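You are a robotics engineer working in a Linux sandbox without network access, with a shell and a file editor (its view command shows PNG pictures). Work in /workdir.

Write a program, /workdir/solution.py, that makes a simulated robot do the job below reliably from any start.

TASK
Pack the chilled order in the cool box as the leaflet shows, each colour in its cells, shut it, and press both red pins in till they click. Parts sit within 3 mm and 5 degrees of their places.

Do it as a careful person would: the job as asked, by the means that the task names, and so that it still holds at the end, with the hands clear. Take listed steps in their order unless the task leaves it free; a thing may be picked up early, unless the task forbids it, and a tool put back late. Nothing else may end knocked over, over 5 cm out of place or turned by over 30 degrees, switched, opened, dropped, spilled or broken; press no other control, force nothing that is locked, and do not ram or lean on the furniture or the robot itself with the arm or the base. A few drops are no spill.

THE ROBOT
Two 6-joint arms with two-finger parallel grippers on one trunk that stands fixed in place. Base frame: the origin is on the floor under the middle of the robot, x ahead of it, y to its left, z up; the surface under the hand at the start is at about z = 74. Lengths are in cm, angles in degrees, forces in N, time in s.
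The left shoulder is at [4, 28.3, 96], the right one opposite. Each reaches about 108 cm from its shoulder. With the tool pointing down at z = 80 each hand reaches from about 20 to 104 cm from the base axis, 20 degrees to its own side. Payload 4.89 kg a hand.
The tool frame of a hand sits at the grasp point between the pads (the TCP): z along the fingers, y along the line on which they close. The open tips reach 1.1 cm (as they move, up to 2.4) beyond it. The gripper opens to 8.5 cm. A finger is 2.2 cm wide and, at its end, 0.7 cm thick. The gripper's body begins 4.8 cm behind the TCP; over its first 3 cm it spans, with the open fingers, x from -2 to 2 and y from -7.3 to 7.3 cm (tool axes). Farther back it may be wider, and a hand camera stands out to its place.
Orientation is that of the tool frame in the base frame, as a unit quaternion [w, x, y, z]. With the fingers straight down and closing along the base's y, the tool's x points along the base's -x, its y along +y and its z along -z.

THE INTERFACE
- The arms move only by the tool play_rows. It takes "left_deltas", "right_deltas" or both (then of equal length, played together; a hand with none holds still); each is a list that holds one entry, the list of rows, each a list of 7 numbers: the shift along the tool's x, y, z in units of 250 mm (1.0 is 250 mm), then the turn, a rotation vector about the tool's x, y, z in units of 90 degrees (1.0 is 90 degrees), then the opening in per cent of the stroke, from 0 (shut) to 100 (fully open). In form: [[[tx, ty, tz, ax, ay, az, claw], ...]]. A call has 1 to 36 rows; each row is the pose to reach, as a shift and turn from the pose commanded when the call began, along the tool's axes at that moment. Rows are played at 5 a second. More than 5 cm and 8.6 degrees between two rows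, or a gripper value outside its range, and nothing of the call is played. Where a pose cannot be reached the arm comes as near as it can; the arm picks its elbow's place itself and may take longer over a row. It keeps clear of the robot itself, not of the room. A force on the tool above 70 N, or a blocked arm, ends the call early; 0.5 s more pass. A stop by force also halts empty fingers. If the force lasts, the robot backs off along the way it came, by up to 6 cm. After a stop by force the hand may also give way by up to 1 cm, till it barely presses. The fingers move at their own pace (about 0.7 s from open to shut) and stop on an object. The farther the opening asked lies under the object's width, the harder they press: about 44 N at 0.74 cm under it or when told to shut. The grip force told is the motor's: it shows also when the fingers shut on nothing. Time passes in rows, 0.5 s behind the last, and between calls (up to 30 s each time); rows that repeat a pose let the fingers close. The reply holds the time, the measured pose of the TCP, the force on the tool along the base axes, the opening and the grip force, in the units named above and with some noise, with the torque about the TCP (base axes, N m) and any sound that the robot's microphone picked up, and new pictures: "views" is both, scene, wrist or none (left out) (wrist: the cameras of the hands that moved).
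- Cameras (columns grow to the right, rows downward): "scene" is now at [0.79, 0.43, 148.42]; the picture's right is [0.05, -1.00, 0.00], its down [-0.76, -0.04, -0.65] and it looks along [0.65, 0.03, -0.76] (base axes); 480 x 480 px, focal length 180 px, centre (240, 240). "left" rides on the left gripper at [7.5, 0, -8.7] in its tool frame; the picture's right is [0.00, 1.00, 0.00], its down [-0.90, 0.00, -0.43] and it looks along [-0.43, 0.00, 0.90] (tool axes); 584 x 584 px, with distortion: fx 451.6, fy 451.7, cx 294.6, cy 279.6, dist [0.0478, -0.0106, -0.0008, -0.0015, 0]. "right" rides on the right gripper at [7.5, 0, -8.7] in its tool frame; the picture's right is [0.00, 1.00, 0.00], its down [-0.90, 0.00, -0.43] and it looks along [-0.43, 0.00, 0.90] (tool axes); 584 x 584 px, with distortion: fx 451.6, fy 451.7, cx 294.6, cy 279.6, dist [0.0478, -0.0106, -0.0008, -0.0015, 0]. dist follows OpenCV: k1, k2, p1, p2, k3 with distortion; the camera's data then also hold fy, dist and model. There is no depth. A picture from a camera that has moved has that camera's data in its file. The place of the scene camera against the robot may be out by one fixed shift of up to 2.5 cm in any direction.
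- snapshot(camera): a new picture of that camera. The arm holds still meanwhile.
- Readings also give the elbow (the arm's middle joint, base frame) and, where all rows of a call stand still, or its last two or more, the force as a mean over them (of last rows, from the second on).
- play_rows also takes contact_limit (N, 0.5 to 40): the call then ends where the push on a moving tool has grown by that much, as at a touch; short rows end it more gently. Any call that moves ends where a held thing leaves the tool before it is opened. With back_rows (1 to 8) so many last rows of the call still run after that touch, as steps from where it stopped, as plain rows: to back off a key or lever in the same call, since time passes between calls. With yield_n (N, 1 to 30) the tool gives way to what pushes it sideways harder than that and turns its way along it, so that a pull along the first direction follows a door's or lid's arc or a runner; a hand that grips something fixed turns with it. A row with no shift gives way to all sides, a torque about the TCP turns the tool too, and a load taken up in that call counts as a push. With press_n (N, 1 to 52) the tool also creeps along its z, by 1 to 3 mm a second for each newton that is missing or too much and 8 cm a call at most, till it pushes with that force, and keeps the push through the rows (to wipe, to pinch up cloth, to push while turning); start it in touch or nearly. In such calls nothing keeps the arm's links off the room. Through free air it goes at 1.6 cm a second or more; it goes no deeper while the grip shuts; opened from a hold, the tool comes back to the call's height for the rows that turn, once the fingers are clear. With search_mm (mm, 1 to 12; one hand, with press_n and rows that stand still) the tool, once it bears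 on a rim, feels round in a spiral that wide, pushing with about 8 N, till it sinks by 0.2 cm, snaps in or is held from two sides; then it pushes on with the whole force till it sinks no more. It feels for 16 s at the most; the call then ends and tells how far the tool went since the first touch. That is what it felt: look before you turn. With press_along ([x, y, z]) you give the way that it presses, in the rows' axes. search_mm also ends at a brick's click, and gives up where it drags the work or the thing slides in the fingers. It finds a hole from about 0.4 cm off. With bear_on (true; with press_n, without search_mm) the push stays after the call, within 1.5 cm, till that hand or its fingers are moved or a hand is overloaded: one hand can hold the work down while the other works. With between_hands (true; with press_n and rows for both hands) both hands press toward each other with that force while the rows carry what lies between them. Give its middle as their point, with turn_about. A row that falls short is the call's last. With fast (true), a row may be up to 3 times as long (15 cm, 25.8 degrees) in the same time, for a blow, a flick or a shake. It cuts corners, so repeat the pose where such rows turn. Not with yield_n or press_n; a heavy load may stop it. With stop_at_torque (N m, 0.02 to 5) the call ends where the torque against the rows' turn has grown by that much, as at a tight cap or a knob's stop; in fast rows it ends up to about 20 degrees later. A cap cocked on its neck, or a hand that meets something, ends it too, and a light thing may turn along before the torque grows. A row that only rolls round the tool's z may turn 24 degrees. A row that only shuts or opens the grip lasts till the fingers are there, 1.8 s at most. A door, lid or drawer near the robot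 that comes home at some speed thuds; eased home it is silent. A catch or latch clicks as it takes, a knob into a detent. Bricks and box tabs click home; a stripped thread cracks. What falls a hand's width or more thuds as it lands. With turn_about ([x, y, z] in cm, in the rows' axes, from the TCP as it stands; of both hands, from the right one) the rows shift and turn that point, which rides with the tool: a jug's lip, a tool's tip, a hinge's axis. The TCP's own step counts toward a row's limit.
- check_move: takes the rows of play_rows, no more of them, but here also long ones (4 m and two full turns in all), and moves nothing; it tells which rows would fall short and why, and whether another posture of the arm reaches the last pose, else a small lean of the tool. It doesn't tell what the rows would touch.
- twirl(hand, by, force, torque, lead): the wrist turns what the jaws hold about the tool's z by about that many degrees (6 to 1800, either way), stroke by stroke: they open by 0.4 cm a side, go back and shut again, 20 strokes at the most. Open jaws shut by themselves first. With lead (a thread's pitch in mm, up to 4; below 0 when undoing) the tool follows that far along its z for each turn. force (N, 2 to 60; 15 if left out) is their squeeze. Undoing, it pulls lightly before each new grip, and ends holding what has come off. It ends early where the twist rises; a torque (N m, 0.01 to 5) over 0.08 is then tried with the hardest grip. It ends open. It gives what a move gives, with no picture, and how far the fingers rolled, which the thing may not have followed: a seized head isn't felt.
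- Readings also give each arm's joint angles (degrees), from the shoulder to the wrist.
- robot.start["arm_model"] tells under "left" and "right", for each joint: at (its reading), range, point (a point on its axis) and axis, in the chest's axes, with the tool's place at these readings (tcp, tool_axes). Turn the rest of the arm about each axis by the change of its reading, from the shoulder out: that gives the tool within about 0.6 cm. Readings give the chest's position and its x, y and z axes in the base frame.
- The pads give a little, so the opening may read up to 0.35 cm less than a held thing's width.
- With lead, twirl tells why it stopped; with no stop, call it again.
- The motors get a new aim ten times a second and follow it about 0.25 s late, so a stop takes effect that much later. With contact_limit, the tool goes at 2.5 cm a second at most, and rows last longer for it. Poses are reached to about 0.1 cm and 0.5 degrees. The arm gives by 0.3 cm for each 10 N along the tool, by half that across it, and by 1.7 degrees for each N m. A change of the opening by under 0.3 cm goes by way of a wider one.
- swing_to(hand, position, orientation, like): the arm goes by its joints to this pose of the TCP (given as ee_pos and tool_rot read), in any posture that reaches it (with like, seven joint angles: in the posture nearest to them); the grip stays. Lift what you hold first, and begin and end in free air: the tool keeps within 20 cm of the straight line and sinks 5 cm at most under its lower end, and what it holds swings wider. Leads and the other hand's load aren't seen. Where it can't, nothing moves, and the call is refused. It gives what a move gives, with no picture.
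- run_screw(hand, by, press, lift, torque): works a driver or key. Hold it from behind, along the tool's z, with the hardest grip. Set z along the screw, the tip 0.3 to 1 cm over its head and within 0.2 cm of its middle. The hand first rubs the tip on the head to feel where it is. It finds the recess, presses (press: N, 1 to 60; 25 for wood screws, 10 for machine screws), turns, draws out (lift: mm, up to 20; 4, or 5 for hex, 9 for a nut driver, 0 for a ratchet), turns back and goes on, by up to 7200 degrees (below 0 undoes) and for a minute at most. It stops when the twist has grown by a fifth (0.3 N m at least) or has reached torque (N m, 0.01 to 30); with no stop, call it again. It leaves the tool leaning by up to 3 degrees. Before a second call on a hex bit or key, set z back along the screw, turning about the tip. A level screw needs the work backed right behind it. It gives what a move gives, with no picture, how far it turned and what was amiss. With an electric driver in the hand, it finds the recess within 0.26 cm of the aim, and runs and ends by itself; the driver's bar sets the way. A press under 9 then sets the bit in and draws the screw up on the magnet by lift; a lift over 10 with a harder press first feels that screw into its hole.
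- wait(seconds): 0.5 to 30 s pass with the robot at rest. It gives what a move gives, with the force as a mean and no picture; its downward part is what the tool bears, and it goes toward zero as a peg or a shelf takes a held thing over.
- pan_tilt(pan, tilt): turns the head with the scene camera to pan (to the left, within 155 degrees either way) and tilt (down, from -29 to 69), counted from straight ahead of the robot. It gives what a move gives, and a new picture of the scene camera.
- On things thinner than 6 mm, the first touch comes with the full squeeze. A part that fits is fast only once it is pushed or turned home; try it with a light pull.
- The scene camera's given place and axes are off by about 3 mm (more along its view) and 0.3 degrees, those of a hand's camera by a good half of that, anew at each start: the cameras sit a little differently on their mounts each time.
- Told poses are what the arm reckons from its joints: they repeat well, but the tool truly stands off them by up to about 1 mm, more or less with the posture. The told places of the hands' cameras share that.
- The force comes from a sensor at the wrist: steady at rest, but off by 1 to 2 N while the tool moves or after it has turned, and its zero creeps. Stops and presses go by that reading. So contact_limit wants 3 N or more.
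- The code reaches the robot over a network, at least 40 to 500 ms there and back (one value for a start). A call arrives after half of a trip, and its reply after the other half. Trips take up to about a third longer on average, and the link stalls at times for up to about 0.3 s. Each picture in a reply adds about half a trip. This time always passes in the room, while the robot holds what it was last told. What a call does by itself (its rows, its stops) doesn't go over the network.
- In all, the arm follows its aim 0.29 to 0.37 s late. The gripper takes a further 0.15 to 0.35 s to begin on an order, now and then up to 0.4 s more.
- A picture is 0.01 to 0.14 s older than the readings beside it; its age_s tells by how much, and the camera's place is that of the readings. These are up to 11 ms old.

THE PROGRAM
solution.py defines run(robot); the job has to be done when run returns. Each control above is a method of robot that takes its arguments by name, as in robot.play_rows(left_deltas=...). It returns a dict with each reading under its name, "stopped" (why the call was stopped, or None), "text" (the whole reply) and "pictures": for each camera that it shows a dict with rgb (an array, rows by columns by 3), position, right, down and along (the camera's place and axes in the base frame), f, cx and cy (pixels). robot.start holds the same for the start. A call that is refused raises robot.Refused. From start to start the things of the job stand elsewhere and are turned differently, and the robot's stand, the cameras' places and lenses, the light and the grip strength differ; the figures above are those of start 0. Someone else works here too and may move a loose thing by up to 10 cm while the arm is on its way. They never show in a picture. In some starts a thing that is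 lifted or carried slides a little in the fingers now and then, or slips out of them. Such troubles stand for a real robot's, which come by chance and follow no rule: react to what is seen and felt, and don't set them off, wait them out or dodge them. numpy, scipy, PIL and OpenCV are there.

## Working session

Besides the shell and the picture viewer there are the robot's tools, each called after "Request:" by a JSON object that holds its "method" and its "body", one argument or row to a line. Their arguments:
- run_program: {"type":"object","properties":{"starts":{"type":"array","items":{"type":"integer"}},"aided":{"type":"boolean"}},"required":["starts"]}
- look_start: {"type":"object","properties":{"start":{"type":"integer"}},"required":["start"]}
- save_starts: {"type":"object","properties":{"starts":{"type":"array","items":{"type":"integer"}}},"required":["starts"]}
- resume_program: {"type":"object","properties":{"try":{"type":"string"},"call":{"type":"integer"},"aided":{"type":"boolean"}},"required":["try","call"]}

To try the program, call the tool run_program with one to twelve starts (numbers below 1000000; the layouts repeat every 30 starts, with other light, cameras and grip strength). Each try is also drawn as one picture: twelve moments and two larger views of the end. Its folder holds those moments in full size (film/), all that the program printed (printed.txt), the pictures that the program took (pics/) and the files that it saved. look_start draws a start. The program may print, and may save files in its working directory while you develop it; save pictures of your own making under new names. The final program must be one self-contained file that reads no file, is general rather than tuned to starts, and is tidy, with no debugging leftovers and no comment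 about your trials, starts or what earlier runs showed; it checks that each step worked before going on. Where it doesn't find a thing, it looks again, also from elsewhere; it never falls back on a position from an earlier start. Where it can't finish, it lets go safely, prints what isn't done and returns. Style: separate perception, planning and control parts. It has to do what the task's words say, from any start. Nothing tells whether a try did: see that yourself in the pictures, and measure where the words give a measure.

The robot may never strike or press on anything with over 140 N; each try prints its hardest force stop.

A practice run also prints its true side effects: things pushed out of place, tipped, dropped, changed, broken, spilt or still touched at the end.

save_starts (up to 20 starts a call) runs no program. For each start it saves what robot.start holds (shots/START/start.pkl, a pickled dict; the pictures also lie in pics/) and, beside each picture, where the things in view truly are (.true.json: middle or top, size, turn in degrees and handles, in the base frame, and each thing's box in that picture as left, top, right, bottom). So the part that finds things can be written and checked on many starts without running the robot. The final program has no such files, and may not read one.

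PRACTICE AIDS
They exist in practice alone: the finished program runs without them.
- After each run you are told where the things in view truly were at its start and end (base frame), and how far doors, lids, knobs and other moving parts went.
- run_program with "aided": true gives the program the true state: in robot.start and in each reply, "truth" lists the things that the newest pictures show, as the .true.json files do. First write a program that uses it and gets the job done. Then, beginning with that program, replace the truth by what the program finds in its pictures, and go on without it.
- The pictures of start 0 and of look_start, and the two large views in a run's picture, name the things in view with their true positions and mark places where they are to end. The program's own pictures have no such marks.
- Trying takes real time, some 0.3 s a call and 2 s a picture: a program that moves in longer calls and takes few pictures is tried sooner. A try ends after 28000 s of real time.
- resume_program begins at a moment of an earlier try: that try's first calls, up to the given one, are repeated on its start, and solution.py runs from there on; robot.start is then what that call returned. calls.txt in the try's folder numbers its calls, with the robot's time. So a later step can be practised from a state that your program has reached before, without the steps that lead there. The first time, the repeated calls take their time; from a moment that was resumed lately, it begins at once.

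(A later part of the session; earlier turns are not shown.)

```bash
cd /workdir && cat src/30_perception.py
```

```text
# ======================================================================================
# Perception: pictures, edge fits, calibration and the search for parts
# ======================================================================================

# Typical log(red / green) and log(blue / green) of each tone under neutral light.
PALETTE = {"white": [(0.0, 0.0)], "mat": [(-0.3, 0.29)], "wood": [(0.2, -0.33)], "brown": [(0.33, -0.45)],
           "ice": [(-1.1, 0.5), (-0.58, 0.33)], "yellow": [(0.09, -0.72), (0.2, -1.1)],
           "orange": [(0.56, -1.25), (0.87, -1.2), (0.55, -0.8)], "red": [(1.45, -0.1), (1.1, -0.15)],
           "green": [(-0.95, -0.8), (-0.28, -1.1), (-0.33, -0.55)], "purple": [(0.95, 0.9), (1.05, 0.4), (0.6, 0.1)]}
TONES = [*PALETTE, "dark", "hole", "ground", "unseen"]
DARKNESS = 50.0
RESTING_SLACK, PROPPED_SLACK = (0.5, 0.5, 0.08, 0.3, 0.3, 10.0), (0.5, 0.5, 0.5, 12.0, 12.0, 12.0)
SEARCH_ORDER = [LID, BROWN, YELLOW, ICE, CARROT, KALE, BEET, LOGGER, PIN]
LOOKS_LIKE = {"wood": ("wood", "brown"), "brown": ("wood", "brown"), "ice": ("ice", "mat"), "hole": ()}


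def tone_numbers(*tones):
    return [TONES.index(other) for tone in tones for other in LOOKS_LIKE.get(tone, (tone,))]


def is_tone(labels, *tones):
    return np.isin(np.arange(len(TONES)), tone_numbers(*tones))[labels]


def chroma(colours):
    logs = np.log(colours + 4.0)
    return logs[..., ::2] - logs[..., 1:2]


def told_pose(picture, tool=None):
    """The camera's pose. A hand's camera is placed by the tool's pose, so that it agrees with the fingers."""
    pose = shift(*picture["position"]) if tool is None else tool @ CAMERA_MOUNT
    axes = np.array([picture["right"], picture["down"], picture["along"]])
    pose[:3, :3] = Rotation.from_matrix(axes.T).as_matrix()
    return pose


class Camera:
    """What is learnt about one camera: its true seat against the told one, and its colour cast."""

    def __init__(self):
        self.correction = np.eye(4)
        self.cast = np.array([-0.09, 0.02])


class View:
    """One picture, freed of distortion. A hand's picture comes with its tool pose and finger opening."""

    def __init__(self, picture, camera, tool=None, opening=STROKE):
        self.camera, self.tool, self.opening = camera, tool, opening
        self.told = told_pose(picture, tool)
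        self.focal = np.array([picture["f"], picture.get("fy", picture["f"])])
        self.centre = np.array([picture["cx"], picture["cy"]])
        lens = np.array([[self.focal[0], 0, self.centre[0]], [0, self.focal[1], self.centre[1]], [0, 0, 1]])
        rgb = np.asarray(picture["rgb"], np.float32)
        self.size = rgb.shape[1::-1]
        maps = cv2.initUndistortRectifyMap(lens, np.array(picture.get("dist", np.zeros(5))), None, lens, self.size,
                                           cv2.CV_32FC1)
        self.image = cv2.remap(cv2.GaussianBlur(rgb, (0, 0), 0.8), *maps, cv2.INTER_LINEAR, borderValue=(-1e6,) * 3)
        self.clear = (self.image[..., 0] >= 0).astype(np.uint8)
        self.image = np.maximum(self.image, 0.0)
        if tool is not None:
            self.blank_hand()
        self.clear = cv2.erode(self.clear, np.ones((5, 5)), borderValue=0)

    @property
    def pose(self):
        return self.told @ self.camera.correction

    @property
    def eye(self):
        return self.pose[:3, 3]

    @cached_property
    def labels(self):
        """The number of each pixel's tone."""
        tint = chroma(self.image) - self.camera.cast.astype(np.float32)
        labels, nearest = np.zeros(self.clear.shape, np.uint8), np.full(self.clear.shape, np.inf, np.float32)
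        for number, samples in enumerate(PALETTE.values()):
            for red, blue in samples:
                apart = (tint[..., 0] - red) ** 2 + (tint[..., 1] - blue) ** 2
                labels[apart < nearest] = number
                nearest = np.minimum(nearest, apart)
        labels[(np.linalg.norm(tint, axis=-1) < 0.3) & (self.image[..., 1] < DARKNESS)] = TONES.index("dark")
        labels[self.clear == 0] = TONES.index("unseen")
        return labels

    def project(self, points, pose=None):
        """The pixels at which points (... x 3) are seen, from the camera's pose or from another one."""
        pose = self.pose if pose is None else pose
        local = (points - pose[:3, 3]) @ pose[:3, :3]
        return local[..., :2] / np.maximum(local[..., 2:], 0.05) * self.focal + self.centre

    def sight(self, pixels):
        """The directions in which pixels (... x 2) look."""
        flat = (pixels - self.centre) / self.focal
        return unit(np.concatenate([flat, np.ones_like(flat[..., :1])], axis=-1)) @ self.pose[:3, :3].T

    def lookup(self, plane, pixels):
        """The values of a picture plane at the pixels; those outside count as on its border."""
        column, row = np.moveaxis(np.clip(np.rint(pixels), 0, np.subtract(self.size, 1)).astype(int), -1, 0)
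        return plane[row, column]

    def outline(self, *clouds, margin=0):
        """Which pixels show the convex hull of one of the clouds of points."""
        plane = np.zeros(self.size[::-1], np.uint8)
        for points in clouds:
            ahead = points[(points - self.eye) @ self.pose[:3, 2] > 0.5]
            if len(ahead) > 2:
                cv2.fillConvexPoly(plane, cv2.convexHull(np.rint(self.project(ahead)).astype(np.int32)), 1)
        return cv2.dilate(plane, np.ones((2 * margin + 1,) * 2)) > 0

    def blank_hand(self):
        half, tip = self.opening / 2, fingertip(self.opening)
        for s in (-1, 1):
            pad = product(both(1.15), (s * (half - 0.05), s * (half + 0.8)), (tip + 0.05, tip - 4.0))
            back = product(both(0.8), (s * half, s * (half + 1.4)), (tip - 0.8, tip - 4.0))
            links = [(x, s * y, z) for x in both(2.0) for y, z in (
                (half, tip - 4.2), (half + 0.8, tip - 3.6), (half + 3.6, tip - 4.3), (0.4, -6.2), (7.5, -8.0))]
            self.clear[self.outline(*[apply(self.tool, list(points)) for points in (pad, back, links)])] = 0


def visible_edges(view, body, screens):
    """Points on those outlines and creases of the body that the view shows, with their directions and lengths."""
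    rows = body.shape.edge_samples
    sight = unit(apply(inverse(body.pose), [view.eye]) - rows[:, :3])
    first, second = (np.sum(rows[:, k:k + 3] * sight, axis=1) > 0 for k in (6, 9))
    crease = np.sum(rows[:, 6:9] * rows[:, 9:12], axis=1) < 0.6
    rows = rows[(first != second) | (first & crease)]
    rows = rows[view.lookup(view.clear, view.project(apply(body.pose, rows[:, :3]))) > 0]
    for screen in (body, *screens):
        rows = rows[~screen.hides(apply(body.pose, rows[:, :3]), view.eye)]
    return rows[:, :3], rows[:, 3:6], rows[:, 12]


def match_edges(view, body, screens, reach):
    """Pairs points on the body's edges with edges in the picture up to reach pixels away.

    Returns the points (in the body's frame), the pixels found, their normals and weights, and the weight of
    all points that should have shown an edge."""
    points, directions, lengths = visible_edges(view, body, screens)
    if len(points) < 3:
        return np.zeros((0, 3)), np.zeros((0, 2)), np.zeros((0, 2)), np.zeros(0), 0.0
    pixels = view.project(apply(body.pose, points))
    run = view.project(apply(body.pose, points + lengths[:, None] * directions)) - pixels
    weights = np.minimum(np.linalg.norm(run, axis=1) / 5, 1.0)
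    along = unit(run)
    normals = along[:, ::-1] * (-1, 1)
    step, local = 0.5, min(reach, 3.5)
    offsets = np.arange(-np.ceil(reach + 3), np.ceil(reach + 3) + step / 2, step)
    lines = pixels[:, None] + offsets[:, None] * normals[:, None]
    profile = sum(cv2.remap(view.image, (lines + k * along[:, None]).astype(np.float32), None, cv2.INTER_LINEAR)
                  for k in (-1.5, 0.0, 1.5)) / 3
    strength = np.linalg.norm(np.gradient(profile, step, axis=1) / np.sqrt(profile + 20.0), axis=-1)
    strength *= view.lookup(view.clear, lines)
    expected = np.zeros(len(points))
    if reach > local:
        grid = np.arange(-np.ceil(reach), reach + 1)
        shifts = np.array([d for d in product(grid, grid) if np.hypot(*d) <= reach])
        slots = np.rint((normals @ shifts.T - offsets[0]) / step).astype(int)
        votes = weights @ np.take_along_axis(np.tanh(strength / 1.5), slots, axis=1)
        expected = normals @ shifts[np.argmax(votes * (1 - 0.1 * np.sum(shifts ** 2, axis=1) / reach ** 2))]
    before, middle, after = strength[:, :-2], strength[:, 1:-1], strength[:, 2:]
    apart = (offsets[1:-1] - expected[:, None]) / local
    peaks = (middle >= before) & (middle > after) & (before * after > 0) & (middle > 0.3) & (np.abs(apart) <= 1)
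    best = np.arange(len(points)), np.argmax(peaks * np.sqrt(middle) * np.exp(-apart ** 2), axis=1)
    bend = np.maximum(2 * middle[best] - before[best] - after[best], 1e-6)
    found = pixels + (offsets[1:-1][best[1]] + step * (after[best] - before[best]) / (2 * bend))[:, None] * normals
    good = peaks[best]
    return points[good], found[good], normals[good], weights[good], weights.sum()


def fit_edges(views, body, slack, screens=(), reach=0.6, pivot=None, camera_slack=np.zeros(6)):
    """Moves the body until its edges lie on those in the views, which may be up to reach cm off.

    slack tells how far it may shift (cm) and turn (degrees) along the axes of the pivot, and camera_slack
    the same for the views' camera, whose correction is then changed too.
    Returns the new pose and the share of its edges that the views confirm."""
    pivot = shift(*body.middle) if pivot is None else pivot
    scale = np.r_[slack, camera_slack] * np.tile(np.repeat([1.0, np.pi / 180], 3), 2)
    free = np.eye(12)[scale > 0] * scale
    first_correction = views[0].camera.correction

    def unpack(x):
        steps = x @ free
        return pivot @ twist(steps[:6]) @ inverse(pivot) @ body.pose, twist(steps[6:])

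    def misfit(x, matches):
        pose, change = unpack(x)
        return np.concatenate([np.sum((view.project(apply(pose, points), seat @ change) - found) * normals, axis=1)
                               for view, seat, (points, found, normals, _, _) in zip(views, seats, matches)])

    seats = [view.pose for view in views]
    screens = [[screen for screen in screens if screen.may_hide(body, view.eye)] for view in views]
    x = np.zeros(len(free))
    for narrowing in (1.0, 0.4, 0.0, 0.0):
        placed = Body(body.shape, unpack(x)[0])
        matches = [match_edges(view, placed, in_front,
                               max(2.5, narrowing * reach * view.focal[0] / np.linalg.norm(placed.middle - view.eye)))
                   for view, in_front in zip(views, screens)]
        weights = np.concatenate([match[3] for match in matches])
        first = misfit(x, matches)
        slopes = np.stack([(misfit(x + 1e-3 * e, matches) - first) / 1e-3 for e in np.eye(len(x))], axis=1)
        step = np.zeros(len(x))
        for tolerance in (30.0, 4.0, 2.0, 1.0, 0.7, 0.7)[0 if narrowing else 2:]:
            trust = 0.3 * weights / (1 + ((first + slopes @ step) / tolerance) ** 2)
            step = -np.linalg.solve((slopes.T * trust) @ slopes + np.eye(len(x)), (slopes.T * trust) @ first + x)
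        x += step
        if np.any(camera_slack):
            views[0].camera.correction = first_correction @ unpack(x)[1]
    confirmed = weights[np.abs(misfit(x, matches)) < 1.2].sum()
    return unpack(x)[0], confirmed / max(sum(match[4] for match in matches), 1.0)


def agreement(views, labels, shape, poses, tone):
    """How the shape, at each of the poses, agrees with the views' labels.

    Returns a score, the area that shows in the main tone and the area where bare ground shows instead;
    each view counts up to 1."""
    places, normals, tones = shape.patches
    worth = np.full((len(TONES), len(TONES)), -0.15)
    worth[:, TONES.index("ground")] = -1.0
    worth[:, TONES.index("unseen")] = 0.0
    for own in np.unique(tones):
        worth[TONES.index(own), tone_numbers(own)] = 1.0
    expected = np.array([TONES.index(own) for own in tones])
    points, normals = apply(poses, places - 0.1 * normals), normals @ np.swapaxes(poses[:, :3, :3], 1, 2)
    totals = np.zeros((3, len(poses)))
    for view, plane in zip(views, labels):
        facing = np.maximum(np.einsum("hpk,hk->hp", normals, unit(view.eye - points[:, 0])), 0.0)
        value = worth[expected, view.lookup(plane, view.project(points))]
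        totals += np.sum(facing * [value, (value == 1.0) & (tones == tone), value == -1.0], axis=-1) / (len(places) / 4)
    return totals


class Search:
    """Looks for parts in a set of views. What the known bodies account for is left out of them."""

    def __init__(self, scene, views, known):
        self.scene, self.views, self.known = scene, views, []
        self.labels = [view.labels.copy() for view in views]
        self.chance = np.random.default_rng(0)
        for body in known:
            self.account_for(body)
        for view, labels in zip(views, self.labels):
            table, board = (view.outline(scene.spread(xs, ys, z)) for xs, ys, z in (
                (TABLE_X, TABLE_Y, TABLE_Z), (BOARD_X, BOARD_Y, BOARD_Z)))
            labels[(board | ~table) & is_tone(labels, "mat") | ~board & is_tone(labels, "wood")] = TONES.index("ground")

    def account_for(self, body):
        self.known.append(body)
        for tone in {piece.tone for piece in body.shape.pieces}:
            clouds = [apply(body.pose, piece.corners) for piece in body.shape.pieces if piece.tone == tone]
            for view, labels in zip(self.views, self.labels):
                cover = view.outline(*clouds, margin=2)
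                labels[cover] = np.where(is_tone(labels[cover], tone, "dark"), TONES.index("unseen"), labels[cover])

    def showing(self, point):
        """The views in which a point lies well inside the picture, with their labels."""
        pairs = [(view, labels) for view, labels in zip(self.views, self.labels)
                 if np.all(np.abs(view.project(point) / view.size - 0.5) < 0.55)]
        return [view for view, _ in pairs], [labels for _, labels in pairs]

    def evidence(self, part):
        return agreement(*self.showing(part.middle), part.shape, part.pose[None], part.kind.tone)[:, 0]

    def judge(self, kind, pose):
        """Refines a supposed pose by the edges. Returns it with a score, which is 0 if the part is not there."""
        part = Part(kind, pose)
        views, labels = self.showing(part.middle)
        if not views:
            return pose, 0.0
        pose, confirmed = fit_edges(views, part, RESTING_SLACK, self.known)
        if confirmed < 0.85 and len(views) > 1:
            propped = fit_edges(views, Part(kind, pose), PROPPED_SLACK, self.known)
            pose, confirmed = propped if propped[1] > confirmed + 0.1 else (pose, confirmed)
        score, shown, bare = agreement(views, labels, kind.shape, pose[None], kind.tone)[:, 0]
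        plausible = self.scene.on_table(part.middle) and shown > 0.2 and bare < 0.7 * shown and confirmed > 0.45
        return pose, max(score, 0.01) * confirmed * plausible

    def blobs(self, kind):
        """Yields views and pixels where the kind's tone shows on the table unaccounted for, thickest first."""
        tried = [np.uint8(~view.outline(self.scene.spread(TABLE_X, TABLE_Y, 78.0))) for view in self.views]
        for _ in range(12):
            best = 0.12 * np.median(kind.shape.high - kind.shape.low), None, None, 0
            for number, (view, labels, done) in enumerate(zip(self.views, self.labels, tried)):
                mask = cv2.morphologyEx((labels == TONES.index(kind.tone)).astype(np.uint8), cv2.MORPH_CLOSE, np.ones((3, 3)))
                _, depth, _, pixel = cv2.minMaxLoc(cv2.distanceTransform(mask, cv2.DIST_L2, 3) * (done == 0))
                thickness = depth * (view.eye[2] - 78.0) / view.focal[0]
                if thickness > best[0]:
                    best = thickness, number, pixel, depth
            _, number, pixel, depth = best
            if number is None:
                return
            cv2.circle(tried[number], pixel, int(2 * depth), 1, -1)
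            yield self.views[number], np.array(pixel, float)

    def guesses(self, kind, view, pixel):
        """Resting poses in which the part would cover the pixel, in groups of one rest and a like heading."""
        places, _, tones = kind.shape.patches
        anchors = 0.7 * places[tones == kind.tone][:14] + 0.3 * kind.shape.middle
        sight = view.sight(pixel)
        for rest, surface in product(kind.rests, (TABLE_Z, BOARD_Z)):
            level = kind.resting(rest, 0.0, 0.0, 0.0, surface)
            for headings in [[0.0]] if kind.is_round and abs(rest[2, 2]) == 1 else np.arange(0, 360, 15).reshape(-1, 3):
                poses = np.repeat(turn("z", np.array(headings)) @ level, len(anchors), axis=0)
                offsets = apply(poses[::len(anchors)], anchors).reshape(-1, 3)
                poses[:, :2, 3] += (view.eye + (offsets[:, 2:] - view.eye[2]) / sight[2] * sight - offsets)[:, :2]
                middles = apply(poses, [kind.shape.middle])[:, 0]
                poses = poses[self.scene.may_bear(middles, surface)]
                if len(poses):
                    yield poses

    def climb(self, kind, poses, views, labels):
        """The pose near the given ones that agrees best with the views, and its score."""
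        for spread in (1.0, 0.6, 0.3, 0.0):
            scores = agreement(views, labels, kind.shape, poses, kind.tone)[0]
            best = poses[np.argmax(scores)]
            pivot = shift(*Part(kind, best).middle)
            steps = self.chance.normal(size=(60, 3)) * spread * np.arange(60).clip(0, 1)[:, None]
            poses = turn("z", 10 * steps[:, 2])
            poses[:, :2, 3] = steps[:, :2] * kind.shape.radius / 7
            poses = pivot @ poses @ inverse(pivot) @ best
        return best, scores.max()

    def candidates(self, kind, hints):
        """Yields lists of rival poses: first the hints, then what each blob of the kind's tone suggests."""
        yield from ([pose] for pose in hints)
        for view, pixel in self.blobs(kind):
            sight = view.sight(pixel)
            views, labels = self.showing(view.eye + (78.0 - view.eye[2]) / sight[2] * sight)
            groups = sorted(self.guesses(kind, view, pixel),
                            key=lambda poses: -agreement(views, labels, kind.shape, poses, kind.tone)[0].max())
            peaks = [self.climb(kind, poses, views, labels) for poses in groups[:5]]
            bar = max([0.1] + [0.75 * height for _, height in peaks])
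            yield [pose for pose, height in peaks if height > bar]

    def find(self, kind, count, hints=()):
        """Up to so many more parts of the kind; hints are poses worth trying first."""
        found = []
        for rivals in self.candidates(kind, hints):
            pose, score = max((self.judge(kind, pose) for pose in rivals), key=lambda result: result[1], default=(None, 0))
            if score > 0:
                found.append(Part(kind, pose))
                self.account_for(found[-1])
                if len(found) == count:
                    break
        return found


def locate_station(view):
    """The station's rough pose, from the colours of board, table, box and leaflet, and the share that fits."""
    level = Scene(np.eye(4))
    ground = level.spread(TABLE_X, TABLE_Y, TABLE_Z, 40)
    ground[:, 2] = [level.surface(point) for point in ground]
    marks = {"wood": ground[ground[:, 2] == TABLE_Z], "mat": ground[ground[:, 2] == BOARD_Z],
             "white": np.vstack([places[normals[:, 2] > 0.3].repeat(3, axis=0)
                                 for places, normals, _ in (BOX.patches, LEAFLET_STAND.patches)])}
    pose, share = shift(75.0), 0.0
    for span, step in ((30.0, 2.0), (3.0, 0.5)):
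        offsets = np.arange(-span, span + step / 2, step)
        poses = np.array([pose @ shift(x, y) for x, y in product(offsets, offsets)])
        fitting = sum(view.lookup(is_tone(view.labels, tone), view.project(apply(poses, points))).sum(axis=1)
                      for tone, points in marks.items())
        pose, share = poses[np.argmax(fitting)], fitting.max() / sum(map(len, marks.values()))
    return pose, share


def locate_box(view, station):
    """The station's pose from one close view of the box, given a rough one, and the share of edges that fit."""
    pose, confirmed = max((fit_edges([view], Body(BOX, station @ shift(x, y)), (2.0, 2.0, 0.5, 0.0, 0.0, 1.0), reach=2.0)
                           for x, y in product((-2.0, 0.0, 2.0), repeat=2)), key=lambda result: result[1])
    return moved(pose, -pose[2, 3] * UP), confirmed


def calibrate(views, station):
    """Sets the correction and colour cast of a hand's camera from its views of the empty box.

    Returns the station's pose as that hand finds it, and the share of the box's edges that fit."""
    camera, results = views[0].camera, []
    for depth in (0.0, 0.3, -0.3):
        camera.correction, pose = shift(z=depth), station
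        for reach in (1.2, 0.5):
            pose, confirmed = fit_edges(views, Body(BOX, pose), (1.0, 1.0, 0.03, 0.0, 0.0, 0.5), reach=reach,
                                        camera_slack=(0.15, 0.15, 0.2, 0.25, 0.25, 0.25))
        results.append((confirmed, pose, camera.correction))
    confirmed, pose, camera.correction = max(results, key=lambda result: result[0])
    rim = apply(pose, list(product(both(7.6), np.linspace(-10, 10, 20), [RIM_Z])))
    colours = [view.lookup(view.image, pixels)[view.lookup(view.clear, pixels) > 0]
               for view in views for pixels in [view.project(rim)]]
    if confirmed > 0.7:
        camera.cast = np.median(chroma(np.vstack(colours)), axis=0)
    return pose, confirmed


def update_parts(scene, views, held=None):
    """Checks the loose parts against new views, forgets those that are gone and looks for all that are missing."""
    search = Search(scene, views, scene.bodies(ON_TABLE) + [part for part in scene.parts if part.packed])
    doubtful = []
    for part in [part for part in scene.parts if not part.packed]:
        _, shown, bare = search.evidence(part)
        if bare > 0.15 + 0.4 * shown:
            doubtful.append((part, bare > 0.2 + shown))
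            scene.parts.remove(part)
        else:
            search.account_for(part)
    for kind in SEARCH_ORDER:
        missing = scene.missing(kind) - (kind is held)
        hints = [part.pose for part, _ in doubtful if part.kind is kind]
        hints += [scene.station @ pose for pose in SOCKETS.get(kind, ())]
        found = search.find(kind, missing, hints) if missing else []
        scene.parts += found
        unrefuted = [part for part, refuted in doubtful if part.kind is kind and not refuted]
        scene.parts += unrefuted[:missing - len(found)]


def measure_part(scene, part, views):
    """The part's pose from close views, or None if they do not show it about where it is thought to be."""
    pose, confirmed = fit_edges(views, part, (0.3, 0.3, 0.08, 0.5, 0.5, 5.0), scene.screens(part))
    _, shown, bare = Search(scene, views, scene.screens(part)).evidence(Part(part.kind, pose))
    return pose if confirmed > 0.45 and bare < 0.1 + 0.4 * shown else None


def is_seated(scene, part, views):
    """Whether the views show a part sitting in its place."""
    pose, confirmed = fit_edges(views, part, (0.3, 0.3, 0.3, 3.0, 3.0, 3.0), scene.screens(part), 0.5)
    found = Part(part.kind, pose)
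    return confirmed > 0.55 and np.linalg.norm(found.middle - part.middle) < 0.45 and found.tilt < 5.0


def measure_load(view, kind, grip, in_hand, turned):
    """The pose of a held part in the tool frame, or None if the view does not show it in the fingers.

    It may have slid down, and also sideways if the hand has turned it over by so many degrees."""
    pads = view.tool @ shift(z=fingertip(grip.width) - grip.depth)
    across = unit(np.cross(view.tool[:3, 1], UP))
    pads[:3, :3] = np.transpose([across, np.cross(UP, across), UP])
    slack = (0.08 + 0.3 * np.sin(np.radians(min(turned, 90.0))), 0.03, 0.3, 2.0 if kind is PIN else 0.3, 2.0 + turned / 30, 0.3)
    slides = np.array([0.0, 0.4, 0.8, 1.2])
    fits = [fit_edges([view], Body(kind.shape, moved(view.tool @ in_hand, -slide * UP)), slack, reach=0.4, pivot=pads)
            for slide in slides]
    pose, confirmed = fits[np.argmax([confirmed for _, confirmed in fits] - slides / 10)]
    return inverse(view.tool) @ pose if confirmed > 0.4 else None


def measure_landmark(scene, view, landmark, held):
    """By how much the landmark stands off its supposed pose for the hand that has this view, as a motion."""
    screens = [body for body in scene.screens() if body.shape is not landmark.shape] + [held]
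    pose, confirmed = fit_edges([view], landmark, (0.12, 0.12, 0.04, 0.0, 0.0, 0.25), screens, 0.3)
    return pose @ inverse(landmark.pose) if confirmed > 0.6 else np.eye(4)
```

```bash
cd /workdir && cat src/40_planning.py
```

```text
# ======================================================================================
# Planning: clearance, routes, viewpoints, grasps and the moves that bring a part to its place
# ======================================================================================

PARKED = {"left": np.array([-22.0, -18.0, 108.0, 90.0, 90.0, 0.0]), "right": np.array([0.0, -25.0, 112.0, 87.0, 90.0, 0.0])}
WIDE_PLAY, CLOSE_PLAY = 1.3, 0.6        # how much wider than the part the fingers are opened
STANDOFF = 3.0                          # the last stretch down to a part, or to the table, is upright
LEANS = np.arange(-135, 136, 7.5)       # of the hand against a part's axis, about the line on which it closes
SPINS = np.arange(0, 360, 15)
MOVE_COST = 3.0                         # of one more move, against the costs of awkward holds


class Trouble(Exception):
    """A step that did not work out."""


@dataclass(frozen=True)
class Load:
    """A part in the fingers, with its pose in the tool frame."""
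    kind: Kind
    grip: Grip
    in_hand: np.ndarray

    @property
    def skin(self):
        return apply(self.in_hand, self.kind.shape.skin)


@dataclass(frozen=True)
class Move:
    """A part is taken by one hand and set down at the target, which may be one of the leaflet's places."""
    part: Part
    side: str
    load: Load
    target: np.ndarray
    place: int | None

    @property
    def grasp(self):
        return self.part.pose @ inverse(self.load.in_hand)


def clearance(side, joints, opening, bodies, load=None, other=None):
    """The smallest gap, up to 3 cm, between the arm (with its load) and the bodies, for each posture."""
    gaps = np.full(len(joints), -np.inf)
    possible = ~np.isnan(joints[:, 0])
    if not possible.any():
        return gaps
    tools = arm_frames(side, joints[possible])[3]
    balls = hand_balls(round(opening, 1))
    if load is not None:
        balls = np.vstack([balls, np.pad(load.skin, ((0, 0), (0, 1)))])
    links, link_radii = link_balls(side, joints[possible])
    centres = np.concatenate([apply(tools, balls[:, :3]), links], axis=1)
    radii = np.r_[balls[:, 3], link_radii]

    def gap_to(mine, theirs, their_radii):
        apart = np.linalg.norm(centres[:, mine, None] - theirs[..., None, :, :], axis=-1)
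        return (apart - radii[mine, None] - their_radii).min(axis=(1, 2))

    big = np.flatnonzero(radii > 0.9)
    gap = np.minimum(3.0, gap_to(big[big < len(balls)], links[:, 10:], link_radii[10:]))
    if other is not None:
        gap = np.minimum(gap, gap_to(big, *other))
    flat, flat_radii = centres.reshape(-1, 3), np.tile(radii, len(centres))
    lows, highs = (flat - flat_radii[:, None] - 3.0).T.copy(), (flat + flat_radii[:, None] + 3.0).T.copy()
    for body in bodies:
        low, high = body.bounds
        near = np.flatnonzero(np.all((lows < high[:, None]) & (highs > low[:, None]), axis=0))
        if len(near):
            np.minimum.at(gap, near // len(radii), body.distance(flat[near], flat_radii[near]))
    gaps[possible] = gap
    return gaps


def arm_balls(side, joints):
    """The whole arm as balls, for the other arm to keep away from."""
    centres, radii = link_balls(side, joints)
    hand = apply(arm_frames(side, joints)[3], [(0, 0, -4), (0, 0, -13)])
    return np.vstack([centres, hand]), np.r_[radii, 11.0, 11.0]


def opposite(side):
    return "left" if side == "right" else "right"


def sweep(side, start, end):
    """Postures on the straight way in joint space, one row of motion apart."""
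    tools = arm_frames(side, np.linspace(start, end, 13))[3]
    travel = np.linalg.norm(np.diff(tools[:, :3, 3], axis=0), axis=1).max() * 12
    rotation = np.degrees(Rotation.from_matrix(inverse(tools[:-1])[:, :3, :3] @ tools[1:, :3, :3]).magnitude()).max() * 12
    return np.linspace(start, end, int(max(travel / 4.4, rotation / 7.8)) + 2)[1:]


def lifted(side, tool, rises):
    """The pose raised by each amount, and drawn in toward the shoulder as far as the arm's reach demands.

    Those that the arm cannot reach even so are left out."""
    inward = unit((shoulder(side) - tool[:3, 3]) * (1, 1, 0))
    options = np.tile(tool, (len(rises), 9, 1, 1))
    options[..., :3, 3] += np.multiply.outer(rises, UP + np.outer(np.linspace(0, 1, 9), inward))
    reachable = ~np.isnan(arm_joints(side, options)[..., 0])
    return options[np.arange(len(rises)), reachable.argmax(axis=1)][reachable.any(axis=1)]


def strain(joints):
    """A cost for postures near a stretched elbow, a folded wrist or the end of the hand's roll."""
    return (np.maximum(0.0, 40.0 - joints[..., 2]) / 12 + np.maximum(0.0, np.abs(joints[..., 4] - 90.0) - 45.0) / 15
            + np.abs(joints[..., 5]) / 400 + np.maximum(0.0, np.abs(joints[..., 5]) - 155.0) / 5)


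@lru_cache(maxsize=None)
def grip_frames(kind):
    """The tool's poses in the part's frame for each grip, lean and spin."""
    return np.array([shift(z=grip.height) @ turn("z", SPINS) @ turn("y", LEANS)[:, None] @ POINTING_DOWN
                     @ shift(z=grip.depth - fingertip(grip.width)) for grip in kind.grips])


def upright_rise(scene, kind, pose):
    """How far a part must go straight up from the pose before it is free."""
    return kind.entry + 1.5 if scene.at_box(pose) or kind is PIN else STANDOFF


class Holds:
    """The cost of each way (side, grip, lean, spin) in which a hand can hold the part at one pose."""

    def __init__(self, planner, part, place=None):
        self.planner, self.part, self.place = planner, part, place
        kind, scene = part.kind, planner.scene
        self.tools = part.pose @ grip_frames(kind)
        self.cost = np.full((len(SIDES), *self.tools.shape[:3]), np.inf)
        self.checked = set()
        bodies = scene.obstacles(part) + [part]
        slant = angle_between(self.tools[..., :3, 2], -UP)
        sensible = (np.abs(self.tools[..., 2, 1]) < 0.2) & (slant < 91.0)
        if place is not None:
            sensible &= slant < kind.lean_limit + 1
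        for (s, side), (g, grip) in product(enumerate(SIDES), enumerate(kind.grips)):
            usable = sensible[g] & np.isin(SPINS, grip.spins or SPINS)
            tools = self.tools[g][usable]
            gaps = planner.gaps(side, tools, grip.width + CLOSE_PLAY, bodies)
            free = gaps > 0.05
            gaps[free] = np.minimum(gaps[free], planner.gaps(side, tools[free], grip.width, bodies[:-1]))
            cost = (slant[g][usable] / 35) ** 2 + strain(arm_joints(side, tools)) + g / 4
            cost += 4 * np.maximum(0.0, 0.4 - gaps)
            if not scene.at_box(part.pose):
                cost[free] += planner.gaps(side, tools[free], grip.width + WIDE_PLAY, bodies[:-1]) < 0.1
            self.cost[s, g][usable] = np.where(gaps > 0.05, cost, np.inf)

    def best_spin(self, key):
        """The cheapest spin for a side, grip and lean, or None if it proves to have no way out and is struck."""
        spin = np.argmin(self.cost[key])
        if (key, spin) not in self.checked:
            self.checked.add((key, spin))
            side, grip = list(SIDES)[key[0]], self.part.kind.grips[key[1]]
            load = Load(self.part.kind, grip, inverse(grip_frames(self.part.kind)[key[1:]][spin]))
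            tool = self.tools[key[1:]][spin]
            if any(self.planner.way_out(side, tool, grip.width + CLOSE_PLAY, carried, self.part) is None
                   for carried in (load, None)):
                self.cost[key][spin] = np.inf
                return None
        return spin

    def move_to(self, other):
        """The cheapest move from this pose to the other one, or None if a hold had to be struck."""
        totals = self.cost.min(axis=-1) + other.cost.min(axis=-1)
        key = np.unravel_index(np.argmin(totals), totals.shape)
        spins = self.best_spin(key), other.best_spin(key)
        if None in spins:
            return None
        kind = self.part.kind
        load = Load(kind, kind.grips[key[1]], inverse(grip_frames(kind)[key[1:]][spins[0]]))
        return Move(self.part, list(SIDES)[key[0]], load, other.tools[key[1:]][spins[1]] @ load.in_hand, other.place)


def cheapest_chain(sources, stopovers, places):
    """The first move and the cost of the cheapest chain of moves from a source, by stopovers, to a place."""
    nodes = sources + stopovers + places
    while True:
        costs = np.array([node.cost.min(axis=-1).ravel() for node in nodes])
        links = np.array([(row + costs).min(axis=1) for row in costs]) + MOVE_COST
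        links[:, :len(sources)] = links[len(nodes) - len(places):] = np.inf
        totals, previous, _ = dijkstra(links, indices=range(len(sources)), min_only=True, return_predecessors=True)
        chain = [len(nodes) - len(places) + np.argmin(totals[-len(places):])]
        if np.isinf(totals[chain[0]]):
            return None, np.inf
        while previous[chain[0]] >= 0:
            chain.insert(0, previous[chain[0]])
        moves = list(takewhile(bool, (nodes[a].move_to(nodes[b]) for a, b in zip(chain, chain[1:]))))
        if len(moves) == len(chain) - 1:
            return moves[0], totals[chain[-1]]


class Planner:
    """Plans for one arm at a time; the other one is taken to be parked."""

    def __init__(self, scene):
        self.scene = scene

    def gaps(self, side, tools, opening, bodies, load=None):
        parked = arm_balls(opposite(side), PARKED[opposite(side)])
        return clearance(side, arm_joints(side, tools), opening, bodies, load, parked)

    def transit_bodies(self, without=None):
        return self.scene.obstacles(without) + self.scene.bodies([CLUTTER])

    def route(self, side, start, end, opening, other, load=None, without=None):
        """Tool poses that lead from one posture to another above everything on the table."""
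        bodies = self.transit_bodies(without)
        nodes = [start, end]
        for joints in (start, end):
            nodes += list(arm_joints(side, lifted(side, arm_frames(side, joints)[3], [-4.0, 5.0, 12.0, 20.0])))
        nodes += [np.array([pan, 10.0, 85.0, 95.0, 90.0, roll])
                  for pan in {start[0], end[0], 15.0} for roll in {start[5], end[5]}]
        margin = min(1.2, clearance(side, np.array([start, end]), opening, bodies, load, other).min() - 0.2)
        queue, settled = [(0, (0,))], set()
        while queue:
            queue.sort()
            rows, way = queue.pop(0)
            if way[-1] in settled:
                continue
            if len(way) > 1:
                stretch = sweep(side, nodes[way[-2]], nodes[way[-1]])
                if clearance(side, stretch, opening, bodies, load, other).min() < margin:
                    continue
            if way[-1] == 1:
                return arm_frames(side, np.vstack([sweep(side, nodes[a], nodes[b]) for a, b in zip(way, way[1:])]))[3]
            settled.add(way[-1])
            queue += [(rows + 1 + len(sweep(side, nodes[way[-1]], nodes[k])), way + (k,))
                      for k in range(len(nodes)) if k not in settled]
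        raise Trouble(f"the {side} arm has no free way")

    def opening(self, side, tool, grip, part):
        """How far to open the fingers around a part: wide where there is room for it."""
        wide = grip.width + WIDE_PLAY
        roomy = self.gaps(side, straight(moved(tool, STANDOFF * UP), tool, 0.7), wide, self.scene.obstacles(part)).min() > 0.1
        return wide if roomy and not self.scene.at_box(part.pose) else grip.width + CLOSE_PLAY

    def way_out(self, side, tool, opening, load=None, without=None):
        """The two corners of the way from a low pose up to where the hand can travel freely, or None."""
        rise = STANDOFF if load is None else upright_rise(self.scene, load.kind, tool @ load.in_hand)
        corner = moved(tool, rise * UP)
        tops = lifted(side, corner, np.arange(0.0, 20.0))
        free = np.flatnonzero(self.gaps(side, tops, opening, self.transit_bodies(without), load) > 1.0)
        if not len(free):
            return None
        bodies = self.scene.obstacles(without)
        if min(self.gaps(side, straight(tool, corner, 0.7), opening, bodies).min(),
               self.gaps(side, straight(corner, tops[free[0]], 1.0), opening, bodies, load).min()) < 0.05:
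            return None
        return corner, tops[free[0]]

    def viewpoint(self, side, target, distance, like, avoid=()):
        """A tool pose whose camera sees the target from that distance, turned as nearly as may be like a given one.

        Lines of sight to avoid may be listed. Returns None if there is no such pose."""
        headings, leans, extra = np.array(list(product(range(-180, 180, 10), range(-20, 51, 10), (-3, 0, 5)))).T
        tools = turn("z", headings) @ turn("y", -leans) @ POINTING_DOWN
        sight = (tools @ CAMERA_MOUNT)[:, :3, :3] @ (0.0, -np.sin(np.radians(8)), np.cos(np.radians(8)))
        eyes = target - (distance + extra)[:, None] * sight
        tools[:, :3, 3] = eyes - tools[:, :3, :3] @ CAMERA_MOUNT[:3, 3]
        cost = np.degrees(Rotation.from_matrix(like[:3, :3].T @ tools[:, :3, :3]).magnitude()) / 30
        cost += np.abs(leans) / 25 + np.abs(extra) / 4 + strain(arm_joints(side, tools)) / 2
        for line in avoid:
            cost += np.maximum(0.0, 30.0 - angle_between(sight, line)) / 5
        order = np.argsort(cost)[:np.isfinite(cost).sum()]
        screens = [body for body in self.scene.obstacles() if body.distance(np.array([target]))[0] > 0.5]
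        for batch in np.array_split(order, len(order) // 20 + 1):
            for k, gap in zip(batch, self.gaps(side, tools[batch], STROKE, self.transit_bodies())):
                if gap > 1.5 and not any(body.hides(np.array([target]), eyes[k])[0] for body in screens):
                    return tools[k]
        return None

    def free_spots(self, kind, count):
        """Roomy, level places on the table for a part of the kind, the handiest first."""
        scene, radius = self.scene, kind.shape.radius
        spots = scene.spread((TABLE_X[0] + 9, 0.0), (-45.0, 45.0), 77.5, 30)
        room = np.min([body.distance(spots, far=25.0) for body in scene.obstacles()
                       if body.shape not in (TABLE, BOARD)], axis=0) - radius
        cost = np.maximum(0.0, 5.0 - room) / 2 + np.abs(spots[:, 1] + 8.0) / 25 + np.abs(spots[:, 0] - 58.0) / 15
        cost[(room < 1.0) | (np.abs(scene.off_board(spots)) < radius)] = np.inf
        chosen = []
        while len(chosen) < count and np.isfinite(cost.min()):
            chosen.append(spots[np.argmin(cost)])
            cost[np.linalg.norm(spots - chosen[-1], axis=1) < 12.0] = np.inf
        return chosen

    def stopovers(self, kind, standing):
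        """The ways, standing or lying, in which a part may be set down to be taken anew."""
        scene = self.scene
        if standing and kind in SOCKETS:
            parts = [Part(kind, scene.station @ pose) for pose in SOCKETS[kind]]
            return [part for part in parts if all(other.distance(part.middle[None])[0] > 1.0 for other in scene.parts)]
        yaws = range(0, 360, 45) if not standing else [0] if kind.is_round else range(0, 180, 45)
        return [Part(kind, kind.resting(rest, *spot[:2], yaw, scene.surface(spot)))
                for spot in self.free_spots(kind, 5 if standing else 3)
                for rest in kind.rests if (rest is UPRIGHT) == standing for yaw in yaws]

    def next_move(self, kind):
        """The move that best brings a part of the kind toward an empty place, if need be by way of stopovers."""
        parts = [part for part in self.scene.parts if part.kind is kind and not part.packed]
        sources = [Holds(self, part) for part in parts]
        places = [Holds(self, Part(kind, pose), number) for number, pose in self.scene.open_places(kind).items()]
        move, cost = cheapest_chain(sources, [], places)
        stopovers = []
        for moves, standing in ((2, True), (4, False)):
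            if cost > moves * MOVE_COST + 2:
                stopovers += [Holds(self, part) for part in self.stopovers(kind, standing)]
                move, cost = cheapest_chain(sources, stopovers, places)
        self.cost = cost
        return move or self.clearing_move(parts)

    def move_aside(self, side, load):
        """A move that sets a held part down out of the way, standing if it can be."""
        for standing in (True, False):
            parts = [Part(load.kind, spot.pose @ turn("z", spin)) for spot in self.stopovers(load.kind, standing)
                     for spin in (SPINS if load.kind.is_round else (0, 180))]
            tools = np.array([part.pose @ inverse(load.in_hand) for part in parts]).reshape(-1, 4, 4)
            cost = angle_between(tools[:, :3, 2], -UP) / 35 + strain(arm_joints(side, tools))
            cost[~(self.gaps(side, tools, load.grip.width + CLOSE_PLAY, self.scene.obstacles()) > 0.05)] = np.inf
            for k in np.argsort(cost)[:np.isfinite(cost).sum()]:
                if self.way_out(side, tools[k], load.grip.width + CLOSE_PLAY, load):
                    return Move(parts[k], side, load, parts[k].pose, None)
        raise Trouble(f"there is no place to set the {load.kind.name} down")

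    def press_pose(self, pin):
        """The hand, and its pose, whose shut fingers best rest on a pin's head."""
        tools = moved(pin.pose, (PIN.shape.high[2] + fingertip(0.0)) * UP) @ turn("z", SPINS) @ POINTING_DOWN
        bodies = self.scene.obstacles(pin)
        cost = np.array([np.where(gaps > 0.3, strain(arm_joints(side, tools)) - gaps, np.inf) for side in SIDES
                         for gaps in [self.gaps(side, moved(tools, -PIN_TRAVEL * UP), 0.0, bodies)]])
        if np.isinf(cost.min()):
            raise Trouble("no hand can get at a pin")
        side, spin = np.unravel_index(np.argmin(cost), cost.shape)
        return list(SIDES)[side], tools[spin]

    def clearing_move(self, parts):
        """A move that takes the nearest loose neighbour away from the parts."""
        def apart(other):
            return min(other.distance(part.middle[None], far=30.0)[0] for part in parts)

        for other in sorted((part for part in self.scene.parts if not part.packed and part not in parts), key=apart):
            for standing in (True, False) if apart(other) < 12.0 else ():
                away = [Holds(self, part) for part in self.stopovers(other.kind, standing) if apart(part) > 14.0]
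                move = cheapest_chain([Holds(self, other)], [], away)[0] if away else None
                if move:
                    return move
        raise Trouble(f"no hand can get at the {parts[0].kind.name}")
```

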